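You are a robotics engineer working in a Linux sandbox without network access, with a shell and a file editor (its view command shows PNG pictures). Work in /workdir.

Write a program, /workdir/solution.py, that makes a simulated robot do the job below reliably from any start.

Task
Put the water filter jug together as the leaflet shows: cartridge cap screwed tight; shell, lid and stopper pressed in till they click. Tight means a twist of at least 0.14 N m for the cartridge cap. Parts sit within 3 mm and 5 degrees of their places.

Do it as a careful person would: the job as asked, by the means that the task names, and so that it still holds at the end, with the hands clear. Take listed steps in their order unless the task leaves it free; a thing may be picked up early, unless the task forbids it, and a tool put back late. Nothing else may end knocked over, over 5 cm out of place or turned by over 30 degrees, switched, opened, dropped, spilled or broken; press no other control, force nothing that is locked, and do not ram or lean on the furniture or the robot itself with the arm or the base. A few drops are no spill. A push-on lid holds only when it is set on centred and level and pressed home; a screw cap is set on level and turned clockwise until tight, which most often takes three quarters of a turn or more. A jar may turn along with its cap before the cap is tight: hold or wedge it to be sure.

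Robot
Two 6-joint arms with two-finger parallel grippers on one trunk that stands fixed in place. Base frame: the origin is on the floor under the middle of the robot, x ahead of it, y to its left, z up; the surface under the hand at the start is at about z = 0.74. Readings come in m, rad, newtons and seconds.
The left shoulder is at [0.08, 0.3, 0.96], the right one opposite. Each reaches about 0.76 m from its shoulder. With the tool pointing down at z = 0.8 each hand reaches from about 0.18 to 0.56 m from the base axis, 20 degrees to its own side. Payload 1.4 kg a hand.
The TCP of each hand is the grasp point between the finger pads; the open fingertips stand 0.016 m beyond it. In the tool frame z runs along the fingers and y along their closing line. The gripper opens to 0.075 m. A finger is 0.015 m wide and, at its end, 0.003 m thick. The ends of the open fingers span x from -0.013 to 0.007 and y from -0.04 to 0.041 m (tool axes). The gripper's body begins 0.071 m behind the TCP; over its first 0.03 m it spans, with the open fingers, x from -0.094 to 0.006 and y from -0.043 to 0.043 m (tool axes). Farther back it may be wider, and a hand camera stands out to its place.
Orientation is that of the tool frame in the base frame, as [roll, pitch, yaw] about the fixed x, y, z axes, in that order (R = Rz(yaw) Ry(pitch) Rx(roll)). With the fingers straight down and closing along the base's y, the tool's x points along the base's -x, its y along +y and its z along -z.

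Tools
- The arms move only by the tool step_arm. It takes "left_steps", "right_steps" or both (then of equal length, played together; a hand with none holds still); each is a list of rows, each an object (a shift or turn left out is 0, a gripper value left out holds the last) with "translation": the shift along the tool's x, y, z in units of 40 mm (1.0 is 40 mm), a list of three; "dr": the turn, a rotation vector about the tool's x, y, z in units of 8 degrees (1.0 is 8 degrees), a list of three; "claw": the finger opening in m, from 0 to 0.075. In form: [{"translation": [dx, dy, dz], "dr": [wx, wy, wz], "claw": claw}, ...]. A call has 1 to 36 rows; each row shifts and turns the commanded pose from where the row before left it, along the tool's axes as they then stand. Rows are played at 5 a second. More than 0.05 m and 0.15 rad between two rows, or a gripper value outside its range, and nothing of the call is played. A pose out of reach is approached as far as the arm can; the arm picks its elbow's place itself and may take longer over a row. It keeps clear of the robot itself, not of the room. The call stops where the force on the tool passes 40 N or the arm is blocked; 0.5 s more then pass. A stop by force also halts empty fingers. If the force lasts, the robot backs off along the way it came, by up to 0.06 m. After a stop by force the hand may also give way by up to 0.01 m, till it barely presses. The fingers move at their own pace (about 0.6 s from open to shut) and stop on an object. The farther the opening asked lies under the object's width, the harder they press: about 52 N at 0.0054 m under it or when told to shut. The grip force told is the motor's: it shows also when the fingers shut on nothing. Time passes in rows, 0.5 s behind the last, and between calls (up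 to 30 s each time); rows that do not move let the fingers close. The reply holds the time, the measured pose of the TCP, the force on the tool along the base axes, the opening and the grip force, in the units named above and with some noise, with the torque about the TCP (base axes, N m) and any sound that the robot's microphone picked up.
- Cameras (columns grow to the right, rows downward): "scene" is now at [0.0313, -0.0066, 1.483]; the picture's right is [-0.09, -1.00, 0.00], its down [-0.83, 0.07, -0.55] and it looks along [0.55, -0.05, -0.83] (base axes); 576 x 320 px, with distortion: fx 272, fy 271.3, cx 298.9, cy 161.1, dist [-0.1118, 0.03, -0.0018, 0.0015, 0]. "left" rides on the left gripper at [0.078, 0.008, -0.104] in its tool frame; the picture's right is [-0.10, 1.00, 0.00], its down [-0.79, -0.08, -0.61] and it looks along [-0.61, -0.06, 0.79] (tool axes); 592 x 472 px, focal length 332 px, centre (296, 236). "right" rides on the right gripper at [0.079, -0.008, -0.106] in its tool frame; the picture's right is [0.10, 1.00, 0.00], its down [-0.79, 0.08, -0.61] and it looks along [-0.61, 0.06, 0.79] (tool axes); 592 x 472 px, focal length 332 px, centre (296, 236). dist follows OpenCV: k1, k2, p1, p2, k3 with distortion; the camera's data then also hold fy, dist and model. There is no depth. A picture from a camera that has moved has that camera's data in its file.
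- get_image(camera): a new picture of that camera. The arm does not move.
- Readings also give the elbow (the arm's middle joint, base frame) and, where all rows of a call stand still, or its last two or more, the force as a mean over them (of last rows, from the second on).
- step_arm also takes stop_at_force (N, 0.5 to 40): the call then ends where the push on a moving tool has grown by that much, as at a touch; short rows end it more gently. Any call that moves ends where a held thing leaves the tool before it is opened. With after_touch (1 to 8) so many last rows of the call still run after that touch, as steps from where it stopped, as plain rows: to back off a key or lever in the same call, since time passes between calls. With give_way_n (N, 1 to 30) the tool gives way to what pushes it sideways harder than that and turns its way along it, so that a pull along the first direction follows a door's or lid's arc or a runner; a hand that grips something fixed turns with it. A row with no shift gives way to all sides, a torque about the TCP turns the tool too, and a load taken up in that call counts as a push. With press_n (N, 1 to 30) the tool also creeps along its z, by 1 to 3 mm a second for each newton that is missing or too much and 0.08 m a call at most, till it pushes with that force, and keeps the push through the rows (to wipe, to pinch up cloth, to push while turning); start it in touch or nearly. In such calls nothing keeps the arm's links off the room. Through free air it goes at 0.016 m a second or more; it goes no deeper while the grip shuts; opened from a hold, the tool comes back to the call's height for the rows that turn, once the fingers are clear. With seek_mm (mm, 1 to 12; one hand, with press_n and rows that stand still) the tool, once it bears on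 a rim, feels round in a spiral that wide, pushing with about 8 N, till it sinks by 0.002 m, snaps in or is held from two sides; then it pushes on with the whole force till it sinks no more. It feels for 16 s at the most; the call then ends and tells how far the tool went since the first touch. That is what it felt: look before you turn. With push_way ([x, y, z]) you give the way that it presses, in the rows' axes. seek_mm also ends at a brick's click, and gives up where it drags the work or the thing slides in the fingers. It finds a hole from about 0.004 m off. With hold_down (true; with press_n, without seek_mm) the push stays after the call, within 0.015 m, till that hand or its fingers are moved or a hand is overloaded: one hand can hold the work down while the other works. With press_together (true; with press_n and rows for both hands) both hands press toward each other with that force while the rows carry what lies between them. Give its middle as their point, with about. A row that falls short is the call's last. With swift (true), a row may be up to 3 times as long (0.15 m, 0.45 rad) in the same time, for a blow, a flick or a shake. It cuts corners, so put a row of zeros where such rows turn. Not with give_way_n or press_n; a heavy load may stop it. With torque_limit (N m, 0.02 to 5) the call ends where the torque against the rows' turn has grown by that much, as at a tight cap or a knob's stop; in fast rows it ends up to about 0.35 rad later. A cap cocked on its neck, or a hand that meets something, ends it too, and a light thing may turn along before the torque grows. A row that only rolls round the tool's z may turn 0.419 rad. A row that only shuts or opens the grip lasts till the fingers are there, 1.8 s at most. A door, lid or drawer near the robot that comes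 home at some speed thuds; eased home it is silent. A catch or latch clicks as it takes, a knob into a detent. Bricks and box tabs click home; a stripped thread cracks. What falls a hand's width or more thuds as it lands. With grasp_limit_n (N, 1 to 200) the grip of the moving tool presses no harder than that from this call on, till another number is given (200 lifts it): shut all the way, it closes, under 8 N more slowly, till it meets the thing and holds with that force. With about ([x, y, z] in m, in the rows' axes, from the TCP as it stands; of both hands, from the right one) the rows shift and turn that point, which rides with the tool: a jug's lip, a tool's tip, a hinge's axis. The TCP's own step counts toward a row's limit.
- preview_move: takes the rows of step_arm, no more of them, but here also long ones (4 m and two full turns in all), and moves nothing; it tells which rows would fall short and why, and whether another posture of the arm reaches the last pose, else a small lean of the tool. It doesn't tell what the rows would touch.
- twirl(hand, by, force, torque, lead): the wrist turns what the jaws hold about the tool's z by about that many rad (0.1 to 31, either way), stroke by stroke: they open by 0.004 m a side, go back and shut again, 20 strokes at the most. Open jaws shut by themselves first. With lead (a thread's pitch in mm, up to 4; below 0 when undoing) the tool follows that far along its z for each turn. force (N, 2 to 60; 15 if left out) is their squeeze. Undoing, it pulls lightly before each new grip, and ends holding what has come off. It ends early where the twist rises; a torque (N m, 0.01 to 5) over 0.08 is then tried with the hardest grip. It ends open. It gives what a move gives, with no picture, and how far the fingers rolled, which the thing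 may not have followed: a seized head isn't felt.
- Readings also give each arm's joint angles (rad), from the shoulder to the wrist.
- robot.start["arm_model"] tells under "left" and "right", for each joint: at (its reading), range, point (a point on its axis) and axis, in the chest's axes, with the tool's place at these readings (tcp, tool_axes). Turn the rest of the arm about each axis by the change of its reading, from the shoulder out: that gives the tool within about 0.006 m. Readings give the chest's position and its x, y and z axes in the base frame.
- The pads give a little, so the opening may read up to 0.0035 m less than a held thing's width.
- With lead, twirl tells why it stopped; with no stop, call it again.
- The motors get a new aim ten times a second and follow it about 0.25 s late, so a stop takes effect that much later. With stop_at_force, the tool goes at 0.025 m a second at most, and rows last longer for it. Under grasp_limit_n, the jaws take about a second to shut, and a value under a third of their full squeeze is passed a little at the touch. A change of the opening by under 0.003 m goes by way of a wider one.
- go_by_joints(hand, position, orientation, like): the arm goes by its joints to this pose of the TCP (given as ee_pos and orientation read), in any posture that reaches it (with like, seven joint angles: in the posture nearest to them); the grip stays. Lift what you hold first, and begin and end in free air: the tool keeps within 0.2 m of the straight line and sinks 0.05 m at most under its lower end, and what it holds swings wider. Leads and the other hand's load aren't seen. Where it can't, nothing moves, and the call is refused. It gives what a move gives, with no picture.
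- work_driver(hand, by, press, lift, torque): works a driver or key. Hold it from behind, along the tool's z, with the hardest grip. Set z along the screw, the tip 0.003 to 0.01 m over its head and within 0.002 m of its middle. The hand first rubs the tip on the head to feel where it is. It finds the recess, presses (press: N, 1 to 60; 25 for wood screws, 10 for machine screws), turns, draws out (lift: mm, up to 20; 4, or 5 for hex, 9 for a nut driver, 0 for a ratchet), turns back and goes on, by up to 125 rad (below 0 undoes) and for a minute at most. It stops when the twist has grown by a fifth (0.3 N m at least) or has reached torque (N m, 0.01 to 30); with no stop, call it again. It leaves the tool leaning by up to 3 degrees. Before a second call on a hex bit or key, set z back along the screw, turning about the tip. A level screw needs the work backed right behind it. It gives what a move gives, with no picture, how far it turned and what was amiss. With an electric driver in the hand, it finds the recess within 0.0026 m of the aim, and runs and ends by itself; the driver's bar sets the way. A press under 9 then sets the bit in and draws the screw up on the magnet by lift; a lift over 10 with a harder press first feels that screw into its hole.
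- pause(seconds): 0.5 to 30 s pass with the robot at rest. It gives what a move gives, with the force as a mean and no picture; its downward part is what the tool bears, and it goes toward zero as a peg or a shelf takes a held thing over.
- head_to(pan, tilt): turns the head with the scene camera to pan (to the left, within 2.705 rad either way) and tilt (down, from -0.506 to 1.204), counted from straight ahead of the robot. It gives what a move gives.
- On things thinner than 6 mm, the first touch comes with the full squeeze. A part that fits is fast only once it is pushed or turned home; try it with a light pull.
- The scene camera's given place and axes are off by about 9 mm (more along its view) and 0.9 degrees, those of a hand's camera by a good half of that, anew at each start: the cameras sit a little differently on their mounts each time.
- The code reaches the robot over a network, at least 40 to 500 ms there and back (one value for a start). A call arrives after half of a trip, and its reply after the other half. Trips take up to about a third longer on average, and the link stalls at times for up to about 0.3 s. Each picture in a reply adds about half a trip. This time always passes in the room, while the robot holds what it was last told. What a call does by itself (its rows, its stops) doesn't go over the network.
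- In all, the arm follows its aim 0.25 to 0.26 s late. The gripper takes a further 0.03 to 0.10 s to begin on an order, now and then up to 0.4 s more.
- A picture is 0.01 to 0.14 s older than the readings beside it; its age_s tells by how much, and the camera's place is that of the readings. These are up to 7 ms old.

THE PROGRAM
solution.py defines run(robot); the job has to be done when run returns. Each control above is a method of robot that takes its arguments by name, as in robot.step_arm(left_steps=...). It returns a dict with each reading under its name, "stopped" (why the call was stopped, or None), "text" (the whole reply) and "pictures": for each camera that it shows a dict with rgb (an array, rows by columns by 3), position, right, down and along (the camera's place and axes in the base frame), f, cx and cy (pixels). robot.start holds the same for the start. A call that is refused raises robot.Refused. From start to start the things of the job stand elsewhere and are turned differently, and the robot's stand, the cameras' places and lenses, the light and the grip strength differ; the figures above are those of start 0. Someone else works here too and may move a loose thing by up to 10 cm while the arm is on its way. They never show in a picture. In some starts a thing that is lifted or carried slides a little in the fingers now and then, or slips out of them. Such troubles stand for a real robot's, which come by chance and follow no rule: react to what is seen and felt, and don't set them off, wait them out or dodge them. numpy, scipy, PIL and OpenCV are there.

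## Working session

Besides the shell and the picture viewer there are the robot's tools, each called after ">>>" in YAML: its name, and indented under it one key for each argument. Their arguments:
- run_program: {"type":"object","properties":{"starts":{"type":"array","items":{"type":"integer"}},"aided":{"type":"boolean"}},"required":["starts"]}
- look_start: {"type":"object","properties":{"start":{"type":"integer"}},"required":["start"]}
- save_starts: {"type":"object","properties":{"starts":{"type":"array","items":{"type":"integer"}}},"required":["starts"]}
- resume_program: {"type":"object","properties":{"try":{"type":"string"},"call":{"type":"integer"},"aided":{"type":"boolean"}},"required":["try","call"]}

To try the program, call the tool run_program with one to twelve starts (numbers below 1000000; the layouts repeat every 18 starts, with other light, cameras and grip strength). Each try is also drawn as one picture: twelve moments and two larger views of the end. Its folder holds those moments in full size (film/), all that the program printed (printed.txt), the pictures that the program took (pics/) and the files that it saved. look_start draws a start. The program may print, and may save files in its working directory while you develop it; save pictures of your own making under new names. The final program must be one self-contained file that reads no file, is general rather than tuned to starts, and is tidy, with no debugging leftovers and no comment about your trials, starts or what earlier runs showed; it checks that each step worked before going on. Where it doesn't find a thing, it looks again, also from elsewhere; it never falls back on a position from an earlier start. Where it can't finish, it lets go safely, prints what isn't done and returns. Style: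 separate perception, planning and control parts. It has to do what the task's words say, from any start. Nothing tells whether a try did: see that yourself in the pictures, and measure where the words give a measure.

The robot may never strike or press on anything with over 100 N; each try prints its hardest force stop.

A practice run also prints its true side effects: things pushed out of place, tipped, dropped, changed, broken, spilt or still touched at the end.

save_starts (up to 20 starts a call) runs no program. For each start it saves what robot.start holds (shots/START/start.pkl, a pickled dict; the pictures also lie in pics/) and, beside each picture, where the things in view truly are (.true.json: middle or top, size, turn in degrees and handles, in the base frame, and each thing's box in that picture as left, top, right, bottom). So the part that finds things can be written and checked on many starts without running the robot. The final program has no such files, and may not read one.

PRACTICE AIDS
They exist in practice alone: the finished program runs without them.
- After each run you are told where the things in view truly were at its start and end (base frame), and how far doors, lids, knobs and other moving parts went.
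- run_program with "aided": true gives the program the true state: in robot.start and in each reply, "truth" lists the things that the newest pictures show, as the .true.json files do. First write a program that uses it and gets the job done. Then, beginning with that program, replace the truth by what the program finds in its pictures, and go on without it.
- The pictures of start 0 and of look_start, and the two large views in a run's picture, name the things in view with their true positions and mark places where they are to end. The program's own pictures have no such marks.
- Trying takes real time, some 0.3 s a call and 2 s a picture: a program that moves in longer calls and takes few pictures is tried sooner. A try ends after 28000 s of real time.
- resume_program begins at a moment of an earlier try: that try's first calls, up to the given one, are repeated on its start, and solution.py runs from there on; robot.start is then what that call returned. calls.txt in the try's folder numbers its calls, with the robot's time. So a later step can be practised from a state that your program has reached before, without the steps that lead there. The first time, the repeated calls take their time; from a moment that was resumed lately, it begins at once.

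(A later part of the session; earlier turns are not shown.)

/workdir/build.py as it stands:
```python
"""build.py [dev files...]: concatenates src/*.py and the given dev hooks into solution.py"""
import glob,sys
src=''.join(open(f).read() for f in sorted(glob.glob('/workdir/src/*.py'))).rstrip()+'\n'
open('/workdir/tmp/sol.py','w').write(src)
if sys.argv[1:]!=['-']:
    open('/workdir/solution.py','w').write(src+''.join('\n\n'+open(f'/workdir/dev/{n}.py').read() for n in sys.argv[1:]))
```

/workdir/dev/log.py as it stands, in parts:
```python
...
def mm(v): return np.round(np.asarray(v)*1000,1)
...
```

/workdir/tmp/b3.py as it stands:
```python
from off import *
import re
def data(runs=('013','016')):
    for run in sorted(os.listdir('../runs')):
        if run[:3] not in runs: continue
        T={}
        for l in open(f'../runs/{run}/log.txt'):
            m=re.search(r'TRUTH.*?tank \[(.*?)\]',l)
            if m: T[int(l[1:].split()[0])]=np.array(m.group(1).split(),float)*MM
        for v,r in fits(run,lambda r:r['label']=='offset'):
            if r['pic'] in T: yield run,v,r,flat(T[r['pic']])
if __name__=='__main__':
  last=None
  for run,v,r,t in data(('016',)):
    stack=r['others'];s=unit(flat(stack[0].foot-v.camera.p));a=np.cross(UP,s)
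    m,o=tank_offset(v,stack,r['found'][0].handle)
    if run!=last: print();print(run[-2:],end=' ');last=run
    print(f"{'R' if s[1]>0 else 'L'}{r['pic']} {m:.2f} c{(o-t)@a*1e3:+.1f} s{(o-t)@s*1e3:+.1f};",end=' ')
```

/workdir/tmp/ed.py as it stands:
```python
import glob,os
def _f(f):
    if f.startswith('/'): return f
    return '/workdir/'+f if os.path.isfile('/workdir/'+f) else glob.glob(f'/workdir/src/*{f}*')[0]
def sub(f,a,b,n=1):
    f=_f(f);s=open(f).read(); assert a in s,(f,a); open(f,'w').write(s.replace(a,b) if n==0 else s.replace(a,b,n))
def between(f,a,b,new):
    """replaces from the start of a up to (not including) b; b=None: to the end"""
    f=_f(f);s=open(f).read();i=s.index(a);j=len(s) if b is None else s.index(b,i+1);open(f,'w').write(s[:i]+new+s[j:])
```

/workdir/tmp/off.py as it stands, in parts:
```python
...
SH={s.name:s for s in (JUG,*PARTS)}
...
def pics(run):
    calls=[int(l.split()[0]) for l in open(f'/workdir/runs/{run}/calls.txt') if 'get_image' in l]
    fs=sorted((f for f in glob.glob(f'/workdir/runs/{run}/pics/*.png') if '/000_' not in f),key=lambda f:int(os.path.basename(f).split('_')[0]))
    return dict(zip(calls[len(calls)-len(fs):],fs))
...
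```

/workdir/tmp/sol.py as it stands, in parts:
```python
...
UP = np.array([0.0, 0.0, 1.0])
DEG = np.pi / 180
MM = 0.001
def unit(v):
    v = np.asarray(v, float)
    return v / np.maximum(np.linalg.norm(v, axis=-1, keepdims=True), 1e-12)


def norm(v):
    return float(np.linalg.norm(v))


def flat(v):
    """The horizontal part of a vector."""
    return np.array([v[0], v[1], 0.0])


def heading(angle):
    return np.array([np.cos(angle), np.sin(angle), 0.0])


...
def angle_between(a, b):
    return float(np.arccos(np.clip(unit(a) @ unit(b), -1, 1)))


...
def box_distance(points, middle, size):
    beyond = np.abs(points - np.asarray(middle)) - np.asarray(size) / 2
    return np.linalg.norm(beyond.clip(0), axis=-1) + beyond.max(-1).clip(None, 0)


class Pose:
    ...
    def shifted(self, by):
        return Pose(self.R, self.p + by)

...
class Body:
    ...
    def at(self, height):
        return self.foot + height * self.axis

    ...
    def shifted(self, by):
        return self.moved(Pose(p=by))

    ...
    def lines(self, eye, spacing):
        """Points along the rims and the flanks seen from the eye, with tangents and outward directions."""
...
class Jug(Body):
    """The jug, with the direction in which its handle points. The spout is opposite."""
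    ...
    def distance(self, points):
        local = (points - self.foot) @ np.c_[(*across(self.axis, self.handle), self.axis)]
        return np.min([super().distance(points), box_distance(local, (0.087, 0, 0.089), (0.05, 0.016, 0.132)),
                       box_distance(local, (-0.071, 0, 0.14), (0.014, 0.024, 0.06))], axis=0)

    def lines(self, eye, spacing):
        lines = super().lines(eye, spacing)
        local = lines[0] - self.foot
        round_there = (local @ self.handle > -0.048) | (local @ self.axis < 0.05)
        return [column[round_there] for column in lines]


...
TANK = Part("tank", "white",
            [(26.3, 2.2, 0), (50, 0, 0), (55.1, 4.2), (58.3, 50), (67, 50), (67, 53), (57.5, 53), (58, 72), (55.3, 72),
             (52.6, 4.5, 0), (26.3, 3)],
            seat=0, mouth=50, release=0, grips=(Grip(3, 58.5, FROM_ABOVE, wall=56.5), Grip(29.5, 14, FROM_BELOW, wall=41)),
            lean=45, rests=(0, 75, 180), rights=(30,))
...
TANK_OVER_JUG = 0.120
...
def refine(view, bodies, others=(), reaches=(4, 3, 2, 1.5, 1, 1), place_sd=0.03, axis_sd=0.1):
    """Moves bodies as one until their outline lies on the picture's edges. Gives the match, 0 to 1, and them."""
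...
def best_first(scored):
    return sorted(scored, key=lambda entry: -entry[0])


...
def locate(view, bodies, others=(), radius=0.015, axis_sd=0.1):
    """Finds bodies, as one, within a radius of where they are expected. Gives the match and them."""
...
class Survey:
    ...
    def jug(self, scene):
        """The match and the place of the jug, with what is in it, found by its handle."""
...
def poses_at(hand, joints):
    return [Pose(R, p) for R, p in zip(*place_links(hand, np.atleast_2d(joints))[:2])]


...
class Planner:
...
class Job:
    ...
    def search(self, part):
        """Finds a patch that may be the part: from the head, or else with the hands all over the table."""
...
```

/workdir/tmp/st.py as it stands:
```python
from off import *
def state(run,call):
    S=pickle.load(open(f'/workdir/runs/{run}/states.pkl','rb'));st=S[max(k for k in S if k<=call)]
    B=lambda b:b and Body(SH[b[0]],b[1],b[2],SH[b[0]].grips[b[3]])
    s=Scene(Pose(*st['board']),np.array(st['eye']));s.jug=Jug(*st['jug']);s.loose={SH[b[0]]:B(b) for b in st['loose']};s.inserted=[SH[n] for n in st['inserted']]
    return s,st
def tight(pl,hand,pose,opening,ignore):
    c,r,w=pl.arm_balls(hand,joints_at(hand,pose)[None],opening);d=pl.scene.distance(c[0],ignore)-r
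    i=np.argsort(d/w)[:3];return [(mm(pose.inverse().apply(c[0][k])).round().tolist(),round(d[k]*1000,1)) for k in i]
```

View /workdir/tmp/v1.png

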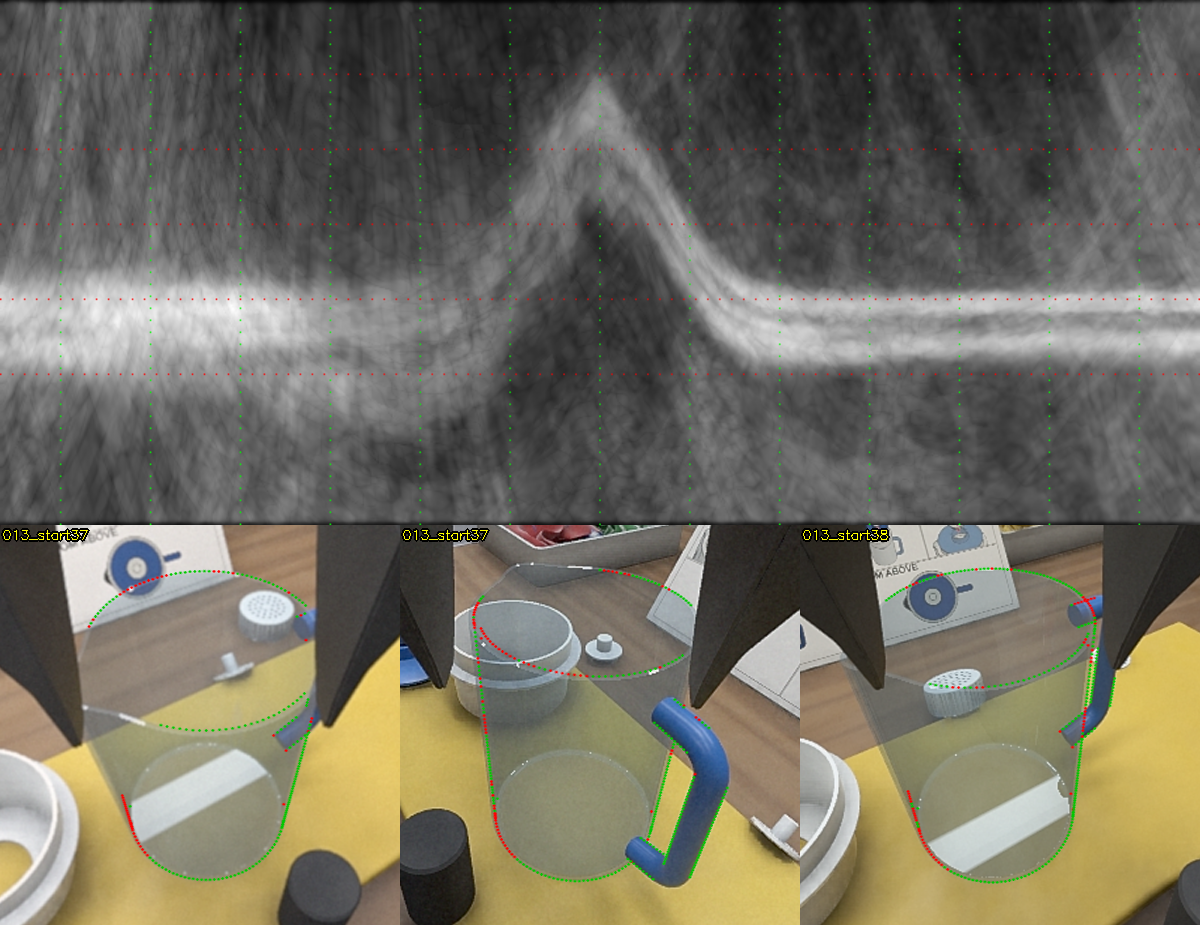

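```bash
cd /workdir/tmp; python - <<'E'
from ed import *
sub('10_','''        local = lines[0] - self.foot
        round_there = (local @ self.handle > -0.048) | (local @ self.axis < 0.05)
''','''        round_there = (lines[0] - self.foot) @ self.handle > -0.05
''')
sub('10_','box_distance(local, (-0.071, 0, 0.14), (0.014, 0.024, 0.06))','box_distance(local, (-0.069, 0, 0.11), (0.016, 0.024, 0.12))')
E
cd ..; python build.py -; cd tmp; cat > b6.py <<'E'
from b3 import *
R=[];seen={}
for run,v,r,t in data():
    stack=r['others'];s=unit(flat(stack[0].foot-v.camera.p));a=np.cross(UP,s);key=(run,s[1]>0)
    seen[key]=seen.get(key,0)+1
    if seen[key]>1 or len(stack)<3: continue
    _, stack = locate(v, stack, (), 0.035, 0.05)
    shifts = [MM * (farther * s + higher * UP) for farther in (-8, 0, 8) for higher in (-3, 0, 3)]
    found, stack = best_first(refine(v, [b.shifted(shift) for b in stack], (), (6, 4, 3, 2, 1.5, 1, 1)) for shift in shifts)[0]
    tank=stack[0];jug=Jug(tank.at(-TANK_OVER_JUG),tank.axis,r['found'][0].handle);row=[]
    for pieces,sd,ps in ((0,1e-3,1e-5),(0,.03,.003),(1,(1e-3,1e-3,.1),1e-5),(1,(.03,.03,.1),.003)):
        starts=[jug]+[jug.shifted(3*MM*heading(x)) for x in np.arange(8)*np.pi/4]
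        m,(j,*_)=best_first(refine(v,b.pieces() if pieces else [b],stack,(3,2,1.5,1,1),(0.005,0.005,ps),sd) for b in starts)[0]
        o=flat(tank.at(TANK.mouth)-j.top);row+=[(o-t)@a*1e3,(o-t)@s*1e3]
    al=angle_between(-s,-flat(jug.handle))/DEG
    print(run[-2:],f'{al:.0f} {m:.2f}',np.array(row));R.append([al,*row])
R=np.array(R)
for A in (R[R[:,0]<100],R[R[:,0]>100]): print(A.mean(0),A.std(0))
E
OMP_NUM_THREADS=1 python b6.py
```

```text
37 72 0.72 [ 0.3 -2.2 -0.1 -1.6  0.7 -2.3 -0.1 -1.6]
37 157 0.78 [ 1.5 -4.3  0.5 -0.8 -0.6 -4.  -0.2 -1.5]
38 64 0.78 [ 0.7 -1.7 -0.1  0.4  0.9 -1.9  0.3 -0.8]
38 138 0.74 [ 1.4 -3.3  0.4  1.4 -0.9 -3.   0.2  2.3]
42 71 0.72 [ 0.8 -4.3 -0.  -2.   0.9 -4.7  0.1 -2.1]
42 155 0.79 [-0.7 -3.1  0.6  1.1 -0.8 -3.   0.  -0. ]
43 61 0.72 [-0.7  4.2 -0.5  4.4 -0.7  4.1 -0.9  6. ]
43 132 0.76 [2.6 1.  1.5 4.1 2.6 1.  1.4 4.6]
44 44 0.63 [ 1.  -2.8  0.6 -1.   1.8 -3.3  1.4 -1.6]
44 117 0.72 [-0.8 -3.5  0.3  0.5  2.3 -4.4  0.4  0. ]
45 59 0.60 [ 0.3  3.4 -2.9  0.  -2.6  3.  -2.6 -0.2]
45 150 0.76 [-1.2 -3.6  0.2  0.5 -1.1 -3.6 -0.1  0.9]
47 29 0.73 [-1.6 -4.6  0.1  0.5  0.7 -4.8  0.1  0.6]
47 134 0.75 [-0.  -0.7  0.4  0.  -0.  -0.8  2.3 -3.2]
50 100 0.42 [-0.9 -1.   2.9 -1.3 -0.9 -1.   2.9 -1.3]
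50 11 0.67 [-1.   0.  -0.5  0.2 -0.7  0.4 -0.5  0.2]
51 35 0.78 [-1.6 -2.5  0.7 -0.8 -0.4 -7.2  0.7 -0.6]
51 152 0.73 [ 7.1  5.3  0.6  0.4 -0.4  1.9  0.4  1.2]
55 71 0.77 [ 0.7 -0.1  0.4  0.9  1.2 -0.2  0.4  1. ]
55 149 0.77 [-2.4 -0.9 -1.1  1.1 -2.  -0.8 -1.3  0.7]
56 53 0.64 [ 1.3 -3.6 -2.2 -1.2  1.2 -3.6  0.7 -1.5]
56 143 0.71 [-0.3  0.3  1.1  2.8 -0.4  0.4  0.8  2.1]
58 55 0.67 [1.1 0.5 0.4 1.  1.1 0.7 0.8 0.6]
58 143 0.78 [ 1.1 -1.6  0.4  1.6  1.2 -1.6  0.4  3.6]
60 67 0.72 [ 0.  -1.5 -0.8  1.4  0.2 -2.1 -0.4 -0. ]
60 136 0.76 [-0.4 -1.3  0.8  2.8 -0.4 -1.3  0.4  2.2]
62 53 0.54 [-0.1 -2.4 -0.7 -0.9  0.3 -2.8  0.1 -2.3]
62 128 0.73 [ 1.6 -3.3  0.2  1.   1.9 -3.2  0.1  1.2]
63 51 0.75 [ 1.1 -2.9  0.1 -0.   1.3 -3.2  0.8 -2.5]
63 142 0.74 [ 1.4 -2.6  0.5  3.9  1.4 -2.6  1.4 -2.7]
65 36 0.76 [-0.3 -2.8  1.1  3.  -0.3 -2.9  1.1  2.9]
65 150 0.64 [-2.7 -0.7 -1.1  2.4 -1.  -1.6 -0.4 -1.4]
68 59 0.63 [ 1.1 -0.6 -2.8 -1.4  1.3 -0.7  0.1  0.8]
68 166 0.74 [-1.5 -0.4 -0.5  3.7 -1.4 -0.5 -0.5  3.8]
71 45 0.69 [ 0.9 -3.6  4.1 -1.3  3.6 -2.8  4.2 -2. ]
71 138 0.69 [ 0.2 -2.4  1.3  2.   0.3 -2.1  1.2  3.5]
[52.   0.2 -1.5 -0.2  0.1  0.6 -1.9  0.3 -0.2] [16.   0.9  2.4  1.5  1.6  1.2  2.7  1.3  2. ]
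[140.5   0.3  -1.4   0.5   1.5   0.   -1.7   0.5   0.9] [14.9  2.2  2.2  0.9  1.5  1.3  1.7  1.   2.2]
```

```bash
cd /workdir; python - <<'E'
import re,glob,numpy as np
np.set_printoptions(precision=1,suppress=True)
for d in sorted(glob.glob('runs/016*')):
    out=[];meas=[];pend=None
    for l in open(d+'/log.txt'):
        if 'measure_tank' in l: meas=[]
        m=re.search(r'OFFSET (\S+) \[(.*?)\] sight \[(.*?)\]',l)
        if m: meas.append([np.array(m.group(i).split(),float)[:2] for i in (2,3)])
        m=re.search(r'TRUTH jug \[(.*?)\].*?tank \[(.*?)\]',l)
        if m:
            j,t=[np.array(m.group(i).split(),float)[:2] for i in (1,2)]
            if pend and len(meas)==1: out.append(f"{pend[3]} ask{pend[0]} got{t-pend[2]} jug{j-pend[1]}");pend=None
        if '] clasp' in l and ' lid ' in l:
            W=np.zeros((2,2));T=np.zeros(2)
            for o,s in meas: s=s/np.linalg.norm(s);w=np.eye(2)-.7*np.outer(s,s);W+=w;T+=w@o
            pend=(-np.linalg.solve(W,T),j,t,l.split()[0][1:]+l.split()[3][0])
    print(d[-2:],*out,sep='\n   ')
E
./mv_ 016_start55 643 657
```

```text
55
   588l ask[-2.   4.6] got[-2.  2.] jug[0. 0.]
   615l ask[0.5 2.8] got[-1.  0.] jug[0. 0.]
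   639l ask[1.6 3.2] got[0. 1.] jug[0. 0.]
   664l ask[1.3 2. ] got[0. 0.] jug[0. 0.]
56
58
   562l ask[-1.6  2.1] got[-2.  2.] jug[0. 0.]
   632l ask[-1.4  2. ] got[-1.  1.] jug[0. 0.]
60
   571l ask[2.4 1.3] got[1. 0.] jug[0. 0.]
   596l ask[3.  0.9] got[1. 1.] jug[1. 0.]
   624l ask[ 1.3 -0.2] got[0. 0.] jug[0. 0.]
61
62
   538r ask[3.8 0.4] got[2. 1.] jug[1. 0.]
   564r ask[2.7 0.5] got[2. 0.] jug[-1.  1.]
63
65
   489r ask[-0.6  2.5] got[0. 1.] jug[0. 0.]
   520r ask[-0.7  2. ] got[0. 1.] jug[0. 0.]
68
   604l ask[-4.2  1.5] got[-2.6  2. ] jug[-0.4  0. ]
71
   845l ask[ 2.8 -1.4] got[ 1. -1.] jug[0. 0.]
   871l ask[ 1.4 -0.2] got[-1.  0.] jug[1. 0.]
643 t872.0 l 4 p [402 143.5 1000.6] lag [-1.1 -0.5 0.2] [0 -0.1 0.1] F [5 -1.1 2.1] T [0 8 -3] w56.1 dq [-4 -4 3 -1 4 4]
644 t873.4 l 4 p [402 143.3 981.4] lag [-1.1 -0.3 0.2] [0.1 0 0.1] F [1.2 -0.6 0.2] T [-1 4 -3] w56.1 dq [-3 -2 1 2 3 3]
646 t874.9 l 2 p [401.3 142.5 981.9] lag [-1.7 0.2 1.5] [0.1 0 0.1] F [0.7 -0.5 -0.7] T [3 1 -2] w56.1 dq [-2 -5 0 7 3 3]
647 t875.8 l 2 p [400.8 142.7 982.3] lag [-2 0.4 2.4] [0.1 0 0.1] F [0.4 0.7 0.2] T [-3 -4 -3] w56.1 dq [-2 -7 -3 11 3 3]
648 t876.8 l 2 p [400.1 143.4 983.5] lag [-1.8 -0.1 2.3] [0.1 0 -0 ] F [1.5 0.3 -0.4] T [2 0 3] w56.1 dq [-3 -5 -4 10 2 2]
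649 t878.0 l 2 p [398.9 143.4 983.7] lag [-0.6 -0.1 2.1] [-0.1 -0.2 0 ] F [0.4 1.2 0.5] T [-8 -1 0] w42.9 dq [-2 -5 -1 3 2 2]
650 t878.9 l 2 p [398.9 143.4 983.6] lag [-0.6 -0.1 2.2] [-0.1 -0.2 0 ] F [0 0.4 0 ] T [-7 1 -3] w42.9 dq [-2 -5 -2 3 2 2]
651 t879.7 l 1 p [399.6 145.1 983.6] lag [-0.4 -0 2.2] [-0 -0.3 -0.1] F [-0.1 -0.8 -0.1] T [-11 -6 -2] w42.9 dq [-1 -6 -1 2 1 -1]
652 t880.5 l 1 p [399.5 144.9 983.6] lag [0.2 0.8 2.2] [-0.1 -0.3 -0.1] F [0.8 -0.3 0.2] T [-7 -1 -1] w42.9 dq [2 -5 -1 1 -2 -4]
653 t881.2 l 1 p [399.6 145.3 983.5] lag [0.6 1.2 2.3] [-0.1 -0.3 -0.1] F [-0.3 -0.6 0.3] T [-5 -3 2] w42.9 dq [4 -5 -2 2 -2 -6]
654 t882.0 l 1 p [399.7 145.4 983.5] lag [0.9 1.6 2.3] [-0.1 -0.3 -0.1] F [-1 -0.5 0.6] T [-3 -4 5] w42.9 dq [5 -4 -3 2 -3 -7]
655 t882.7 l 1 p [400.2 146.3 983.5] lag [0.8 1.1 2.3] [-0.1 -0.2 0 ] F [-0.8 0.3 0.1] T [-2 -8 4] w42.9 dq [4 -3 -5 3 -1 -3]
656 t883.5 l 1 p [399.8 145.4 983.5] lag [-0.2 0.5 2.3] [-0.1 -0.2 0.2] F [-0.4 0.5 0.6] T [0 -3 -2] w42.9 dq [0 -5 -2 4 2 2]
657 t884.2 l 1 p [399.7 145.1 983.5] lag [-0.1 0.8 2.3] [-0.1 -0.2 0.2] F [-0.2 1.1 0.5] T [-1 -2 3] w42.9 dq [1 -5 -2 3 1 1]
```

```bash
cd /workdir; ./lg 016_start55 708 736 'TRUTH|lower|bear|TEXT|FIX|look_at|check_seat'; ./mv_ 016_start55 709 712; ./mv_ 016_start55 728 735; ./lg 016_start55 690 710 'TRUTH|JUG|take [lr]|look_at'
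```

```text
[711 t973] FIX [407 143.5 883 ] [-0 5.3] held foot [1.2 8.2 108.7] tilt 5.0 | in hand [11.4 -0 31.3] lean 25.2 side -0.0
[711 t973] TRUTH jug [406.7 153.4] -94.0 | tank [-1.7 0.6 0 ] y-94 t0 | stopper [2.3 9.6 107.7] y-58 t5
[714 t977] FIX [405.9 142.6 885.2] [-0.2 5.3] held foot [0.8 1.6 98.5] tilt 0.8 | in hand [11.5 0 31.2] lean 25.3 side -0.1
[714 t977] TRUTH jug [406.7 153.4] -94.0 | tank [-1.7 0.6 0 ] y-94 t0 | stopper [-0.7 2.6 97.7] y-58 t1
[718 t981] lower True miss [0.1 0.1 -3.9] -> [-0.2 -0.3 -0.3]
[721 t983] lower True miss [-0.2 -0.3 -8.3] -> [-0.2 -0.1 -0.2]
[722 t984] TEXT heard: snap
[728 t988] lower True miss [-0.2 -0.1 -4.9] -> [0.1 0.3 -0.6]
[729 t989] bear_down steps 0 due 0
[732 t992] check_seat left stopper 0.0040
[733 t992] FIX [407.3 142.9 885.7] [-0.2 4.5] 
[733 t992] TRUTH jug [406.7 153.4] -94.0 | tank [-1.7 0.6 0 ] y-94 t0 | stopper [-1.7 0.6 82.7] y-58 t0
[733 t992] look_at jug c[411.9 149 841 ] ax[0 0.] tilt0.0 
[735 t995] TRUTH jug [406.7 153.4] -94.0 | tank [-1.7 0.6 0 ] y-94 t0 | stopper [-1.7 0.6 82.7] y-58 t0
[735 t995] look_at jug c[411.9 149 841 ] ax[0 0.] tilt0.0 
710 t973.4 l 20 p [408.2 151.9 1025 ] lag [-1.2 -1 -1.7] [0.4 0.3 -0.2] F [1.3 -0.4 0.9] T [4 0 3] w16.2 dq [-6 4 0 4 5 1]
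712 t975.5 l 4 p [404.9 145.3 1028.9] lag [-0.7 -0.7 2 ] [-0.4 -0.5 -0.1] F [2.1 -0.4 1.1] T [4 3 -2] w16.2 dq [-1 -10 6 -7 -3 0]
728 t988.3 l 1 p [402.9 143.4 1001.9] lag [-0.3 -0.7 -4.5] [-0 0.2 -0.1] F [1.4 -0.4 5.3] T [-2 23 -3] w16.2 dq [-1 2 14 -14 -1 1]
729 t989.1 l 1 p [403 144.2 1002.3] lag [-0.1 -0.8 -0.4] [-0 -0 -0.] F [0.2 -0.5 0.7] T [-6 4 -2] w16.2 dq [-2 1 1 -1 1 2]
730 t989.8 l 1 p [403.1 144.5 1002.2] lag [-0.2 -1.1 0.1] [0 0.1 -0.1] F [-0.6 1 -0.6] T [0 -4 1] w16.2 dq [-3 2 -3 2 0 1]
731 t990.8 l 2 p [402.9 144 1002.3] lag [0 -0.6 0 ] [0 0.1 -0 ] F [0.5 0.5 0.1] T [-1 -3 -1] w27.1 dq [-2 2 -2 2 1 1]
732 t992.3 l 5 p [403 144.7 1031.7] lag [-0.1 -1.3 1.3] [0.1 0.2 -0.1] F [-3.1 0.6 -1.7] T [0 -5 1] w27.1 dq [-3 6 -13 11 0 1]
734 t995.0 l 7 p [266.6 211.9 972.3] lag [-0.1 -0.5 1 ] [-0.1 -0.1 -0.1] F [1.7 -1.7 2.6] T [3 1 2] w74.9 dq [-1 -1 -3 2 -2 -1]
[690 t933] TRUTH jug [406.7 153.4] -94.0 | tank [-1.7 0.6 0 ] y-94 t0 | lid [-1.7 0.6 64 ] y-160 t0
[690 t933] look_at jug c[416 147.1 841 ] ax[0 0.] tilt0.0 
[693 t943] TRUTH jug [406.7 153.4] -94.0 | tank [-1.7 0.6 0 ] y-94 t0 | lid [-1.7 0.6 64 ] y-160 t0
[696 t951] JUG 0.55 [411.9 149 ] -92
[696 t951] look_at stopper c[558.6 307.8 754.3] ax[0 0.] tilt0.0 
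[698 t957] take left stopper c[3 0 18.8] ax[-24.2 -0 ] tilt155.0 
```

```bash
cd /workdir; grep TRUTH runs/016_start55/log.txt | awk '{k=$5$6$7; if(k!=p)print; p=k}' | cut -c1-90; ./lg 016_start55 44 110 'lower|check_seat|look_at|survey|insert|take [lr]'
```

```text
[36 t60]   TRUTH jug [392.  139.5] -90.0 | 
[68 t88]   TRUTH jug [391.6 139.5] -89.0 | tank [ 0.4 -3.5  0. ] y-96 t0
[169 t235]   TRUTH jug [407.4 149.5] -91.0 | tank [2.6 0.5 0. ] y-94 t0 | cartridge shell 
[352 t469]   TRUTH jug [408.4 150.5] -91.0 | tank [2.6 0.5 0. ] y-94 t0 | cartridge shell 
[396 t507]   TRUTH jug [407.4 150.5] -91.0 | tank [ 0.6 -3.5  0. ] y-94 t0 | cartridge she
[454 t597]   TRUTH jug [407.9 151.5] -92.0 | tank [-2.9 -1.5  0. ] y-95 t0 | cartridge she
[490 t648]   TRUTH jug [407.9 152.5] -92.0 | tank [-3.9 -0.5  0. ] y-95 t0 | cartridge she
[523 t695]   TRUTH jug [407.3 153.5] -93.0 | tank [-0.3 -1.5  0. ] y-95 t0 | cartridge she
[535 t708]   TRUTH jug [406.7 153.4] -94.0 | tank [ 2.3 -1.4  0. ] y-94 t0 | cartridge she
[46 t70] lower True miss [0.4 -1.1 -3.4] -> [1.3 -0.9 -0.5]
[54 t76] lower True miss [-0 -0.1 -6.6] -> [-0.2 0.1 0.9]
[64 t84] lower False miss [-0.2 0.1 -45.1] -> [-3.9 1 -2 ]
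[67 t88] check_seat left tank 0.0040
[68 t88] survey shell
[71 t94] look_at shell c[307.1 -109.7 793.5] ax[0 0.] tilt0.0 
[73 t99] take left shell c[8.2 0 36.1] ax[-19.6 -0 ] tilt160.0 
[84 t119] insert left
[92 t132] lower True miss [0.3 0 -4.1] -> [-0.2 0.3 -0.6]
[100 t138] lower True miss [0.5 -0.4 -7 ] -> [0.4 -0.2 -0.6]
[105 t142] lower True miss [0.4 -0.2 -23.6] -> [-0.2 0.4 -0.5]
[108 t146] check_seat left shell 0.0040
```

```bash
cd /workdir; ./lg 016_start55 108 170 'press|lower|bear|TEXT|TRUTH|FIX'; ./mv_ 016_start55 112 168 | cut -c1-120 | awk 'NR<14||NR%3==0'
```

```text
[109 t146] FIX [392 122.7 884.8] [0.5 5.1] 
[109 t146] TRUTH jug [391.6 139.5] -89.0 | tank [0.4 -3.5 0 ] y-96 t0 | shell [0.4 -3.5 -32.5] y-149 t0
[109 t146] press shell 
[111 t148] FIX [392.4 123.9 879.4] [0.9 4.9] 
[111 t148] TRUTH jug [391.6 139.5] -89.0 | tank [0.4 -3.5 0 ] y-96 t0 | shell [0.4 -3.5 -32.5] y-149 t0
[113 t150] FIX [392.1 122.5 881.9] [0.6 5.3] 
[113 t150] TRUTH jug [391.6 139.5] -89.0 | tank [0.4 -3.5 0 ] y-96 t0 | shell [0.4 -3.5 -32.5] y-149 t0
[118 t154] TEXT heard: snap
[120 t156] lower False miss [-1.4 -1.6 -11.2] -> [-1.1 0.2 -3.6]
[121 t157] bear_down steps 0 due 0
[123 t159] FIX [392.5 123 882.9] [0.5 5.3] 
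[123 t159] TRUTH jug [391.6 139.5] -89.0 | tank [0.4 -3.5 0 ] y-96 t0 | shell [0.4 -3.5 -33.5] y-149 t0
[150 t207] lower False miss [-0.1 -0.6 -27.8] -> [0.7 -0.7 -14.3]
[169 t235] FIX [411.9 137.9 884.1] [0.1 5.3] held foot [-5.7 9.9 84 ] tilt 5.9 | in hand [23.6 -0.1 56.6] lean 25.2 side 0.2
[169 t235] TRUTH jug [407.4 149.5] -91.0 | tank [2.6 0.5 0 ] y-94 t0 | carbon block [0.6 9.5 85 ] y-116 t7
112 t150.3 l 6 p [394.2 123.7 948.1] lag [-1.3 -0.1 1.3] [-0.1 -0.6 0 ] F [0.8 0.3 -0.5] T [2 2 0] w43.6 dq [-3 -14 14 -
114 t151.4 l 1 p [393.5 123.3 945 ] lag [-1.4 -0.7 1.9] [-0.1 -0.6 0 ] F [1.3 -0.5 1.1] T [2 3 2] w43.6 dq [-5 -14 12 -8
115 t152.1 l 1 p [392.4 122 942.6] lag [-0.7 -0.1 1.8] [-0 -0.7 0 ] F [1.1 -0.1 1.7] T [3 5 -2] w43.6 dq [-4 -12 10 -8 6
116 t152.9 l 1 p [393.2 122.1 941.9] lag [-1.3 -0.2 -0 ] [-0.1 -0.3 -0 ] F [3.5 -2.5 1.4] T [-1 8 0] w43.6 dq [-3 -9 12 
117 t153.7 l 1 p [393 121.5 941.5] lag [-1.3 0.4 -2.1] [0.1 -0.1 -0 ] F [2.5 -0.6 2.3] T [-2 7 -5] w43.6 dq [-2 -5 14 -1
118 t154.4 l 1 p [393.3 121 940.6] lag [-1.8 1.3 -3.7] [0.2 0.1 -0 ] F [3.1 -0.5 2.7] T [-5 4 -4] w43.6 dq [0 -3 19 -12 
119 t155.2 l 1 p [393.3 121.5 940.3] lag [-2.3 1.5 -5.9] [0.3 0.3 -0.1] F [2 -0.3 3.7] T [-4 11 -4] w43.6 dq [0 -1 24 -1
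120 t155.9 l 1 p [393.5 122.1 940.4] lag [-2.9 1.3 -8.5] [0.5 0.7 -0.1] F [1.6 -0.3 4.5] T [-7 10 -3] w43.6 dq [-2 7 23 
121 t156.7 l 1 p [393.5 122 940.8] lag [0 0.1 -0.4] [-0.1 -0.1 -0 ] F [-3.9 1.9 -1.6] T [-2 2 -1] w43.6 dq [0 -2 4 -4 0 
122 t158.7 l 7 p [393.8 121.8 998.5] lag [-0.3 0.3 1.9] [-0.1 -0.1 -0 ] F [-4.4 3.3 -3.1] T [0 -4 -1] w43.6 dq [0 -4 -2 
124 t163.5 l 19 p [163.9 582.8 1009.5] lag [-1.3 -0.9 0.5] [-0.2 -0 0.4] F [0.6 1.7 0.6] T [2 -3 0] w43.6 dq [4 -1 0 5 -
127 t170.2 l 20 p [229.1 127.3 909.1] lag [-1.6 1.4 -3.1] [0.4 0 -0.2] F [1.1 0.3 -0.2] T [1 6 1] w74.6 dq [-4 1 12 -7 5
129 t181.5 l 24 p [283.4 106.2 839.2] lag [-2 0.7 -0.8] [-0.3 0.4 0.1] F [-2.2 4.3 0.1] T [-8 -4 6] w71.6 dq [-1 -5 8 -4
133 t184.7 l 4 p [268.1 103.8 790 ] lag [0.2 1.5 -0.9] [0.3 -0.1 -0.1] F [-1.3 3.5 1.9] T [-7 3 -3] w71.6 dq [1 2 4 -3 4
136 t188.0 l 2 p [268.6 105.7 788.7] lag [-0.2 0.7 -0.2] [0 -0.3 -0.2] F [0.1 -0.6 -0.2] T [-3 5 5] w40.9 dq [-2 -2 7 -6
140 t199.0 l 2 p [247.6 588.9 819.9] lag [-1.2 -0.7 -1 ] [-0.2 0.5 0.1] F [-0.1 0.9 0.9] T [1 4 1] w40.9 dq [0 6 -1 5 2 
144 t202.2 l 1 p [248 587.9 786.2] lag [-0.2 -1.2 0.2] [0 0 -0.2] F [-0.4 -0.8 0.5] T [-1 2 0] w40.9 dq [-3 -4 7 -3 0 0]
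147 t204.5 l 1 p [247.7 587.7 778.9] lag [0.6 -1 0 ] [0 0 -0.3] F [0.3 0.5 -0.1] T [-1 -1 1] w40.9 dq [-4 -2 4 -3 0 -1]
150 t206.8 l 1 p [247.5 588.3 777.7] lag [1.7 -1.9 -6.3] [-0.2 -0.2 -0.2] F [-1 -0.2 4.5] T [-8 -5 -1] w40.9 dq [-5 13 2
153 t210.5 l 6 p [256.4 582.5 817.1] lag [3.5 -0.1 4.1] [0.3 -0.8 -0.1] F [1 -0.6 -1.8] T [4 1 2] w71.9 dq [-5 -13 -3 2 
159 t221.8 l 9 p [231.2 589.1 846.8] lag [-0.3 0.1 -1.5] [-0 -0 -0.1] F [0.1 -0.1 1.1] T [-2 4 -2] w71.9 dq [2 4 2 -5 -2
164 t226.0 l 2 p [237 596.7 815 ] lag [0.4 -0.6 -0.7] [-0.1 0.2 -0.1] F [-0.1 -0.3 0.3] T [-3 0 2] w40.9 dq [-3 3 -1 1 2
168 t235.2 l 28 p [409.8 147.3 1029.4] lag [2.3 -1.2 1.7] [0.3 -0.5 -0 ] F [-5 3.3 -4.2] T [-4 -2 -5] w40.9 dq [-4 5 -11
```

```bash
cd /workdir; ./lg 016_start55 124 169 'JUG|take|examine [0-9]|put_down'; cd tmp; cat > b7.py <<'E'
from st import *
import re
run=sys.argv[1];s,st=state(run,int(sys.argv[2]));pl=Planner(s)
print('jug',mm(s.jug.foot))
for l in open(f'../runs/{run}/moves.txt'):
    n=int(l.split()[0])
    if int(sys.argv[2])<=n<=int(sys.argv[3]):
        hand={'l':'left','r':'right'}[l.split()[2]];q=np.array(re.search(r' q \[(.*?)\]',l).group(1).split(),float)*DEG;w=float(re.search(r' w(\S+)',l).group(1))*MM
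        p=poses_at(hand,q)[0];print(n,np.round(q/DEG),[(a,float(b)) for a,b in tight(pl,hand,p,w,[SH[x] for x in sys.argv[4:]])][:2])
E
python b7.py 016_start55 127 137 'carbon block'; python - <<'E'
from off import *
P=pics('016_start55')
ks=[k for k in P if 127<=k<=139];print(ks)
cv2.imwrite('v1.png',np.hstack([cv2.resize(cv2.imread(P[k])[::-1,::-1],None,fx=.55,fy=.55,interpolation=cv2.INTER_AREA) for k in ks]))
E
```

```text
[126 t164] JUG 0.45 [399.3 132 ] -89
[128 t170] examine 0.88 carbon block c[290.3 103.7 792.9] ax[-5.1 3.2] tilt6.0 moved [4.1 -16.2 5.9]
[128 t170] take left carbon block c[-2 0 8.] ax[28.6 -0 ] tilt150.0 
[130 t182] take 0.92 carbon block c[272.8 106.2 780.2] ax[-3.3 4.1] tilt5.3 moved [-13.4 -13.8 -6.8]
[132 t183] take 0.88 carbon block c[269.6 106.9 781.1] ax[-3.6 4.1] tilt5.5 moved [-3.2 0.7 0.9]
[138 t190] put_down left carbon block c[244.3 589 771 ] ax[0 0.] tilt0.0
[156 t215] JUG 0.50 [417.1 144.6] -92
[158 t219] examine 0.92 carbon block c[246.6 600.9 774.7] ax[-2.3 -6.1] tilt6.6 moved [-16.1 21.3 13.6]
[158 t219] take left carbon block c[8 0 29.4] ax[-24.2 -0 ] tilt155.0 
[160 t222] take 0.88 carbon block c[243.3 602.4 785.3] ax[-3.3 -6 ] tilt6.9 moved [-3.3 1.5 12.9]
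[162 t223] take 0.87 carbon block c[243.9 601.5 785 ] ax[-3.4 -6.1] tilt7.0 moved [0.5 -0.9 -0.3]
[169 t235] take_fix 0.72 tank c[421.4 134.7 921 ] ax[-5 1.7] tilt5.3 moved [4.3 -9.9 9 ]
jug [399.1 132.  756. ]
127 [-43.  -5. 124.  52.   5.  35.] [([-80.0, 32.0, -82.0], 50.4), ([-62.0, 50.0, -59.0], 46.6)]
129 [-60.  36. 102.  62.  23. -46.] [([-62.0, -49.0, -59.0], 15.9), ([-80.0, -32.0, -82.0], 19.3)]
131 [-62.  36. 108.  52.  23. -43.] [([-62.0, -49.0, -59.0], 3.0), ([-80.0, -32.0, -82.0], 6.1)]
133 [-62.  38. 111.  47.  23. -43.] [([-62.0, -49.0, -59.0], -0.5), ([-80.0, -32.0, -82.0], 2.4)]
134 [-62.  38. 111.  47.  23. -43.] [([-62.0, -49.0, -59.0], 0.3), ([-80.0, -32.0, -82.0], 3.2)]
135 [-62.  38. 111.  47.  23. -44.] [([-80.0, -32.0, -82.0], 3.4), ([-44.0, 0.0, -170.0], 8.6)]
136 [-62.  38. 111.  47.  23. -44.] [([-80.0, -32.0, -82.0], 3.4), ([-44.0, 0.0, -170.0], 8.6)]
137 [-62.  33. 110.  53.  23. -44.] [([-80.0, -32.0, -82.0], 2.9), ([-44.0, -32.0, -82.0], 12.6)]
[128, 130, 132, 138]
```

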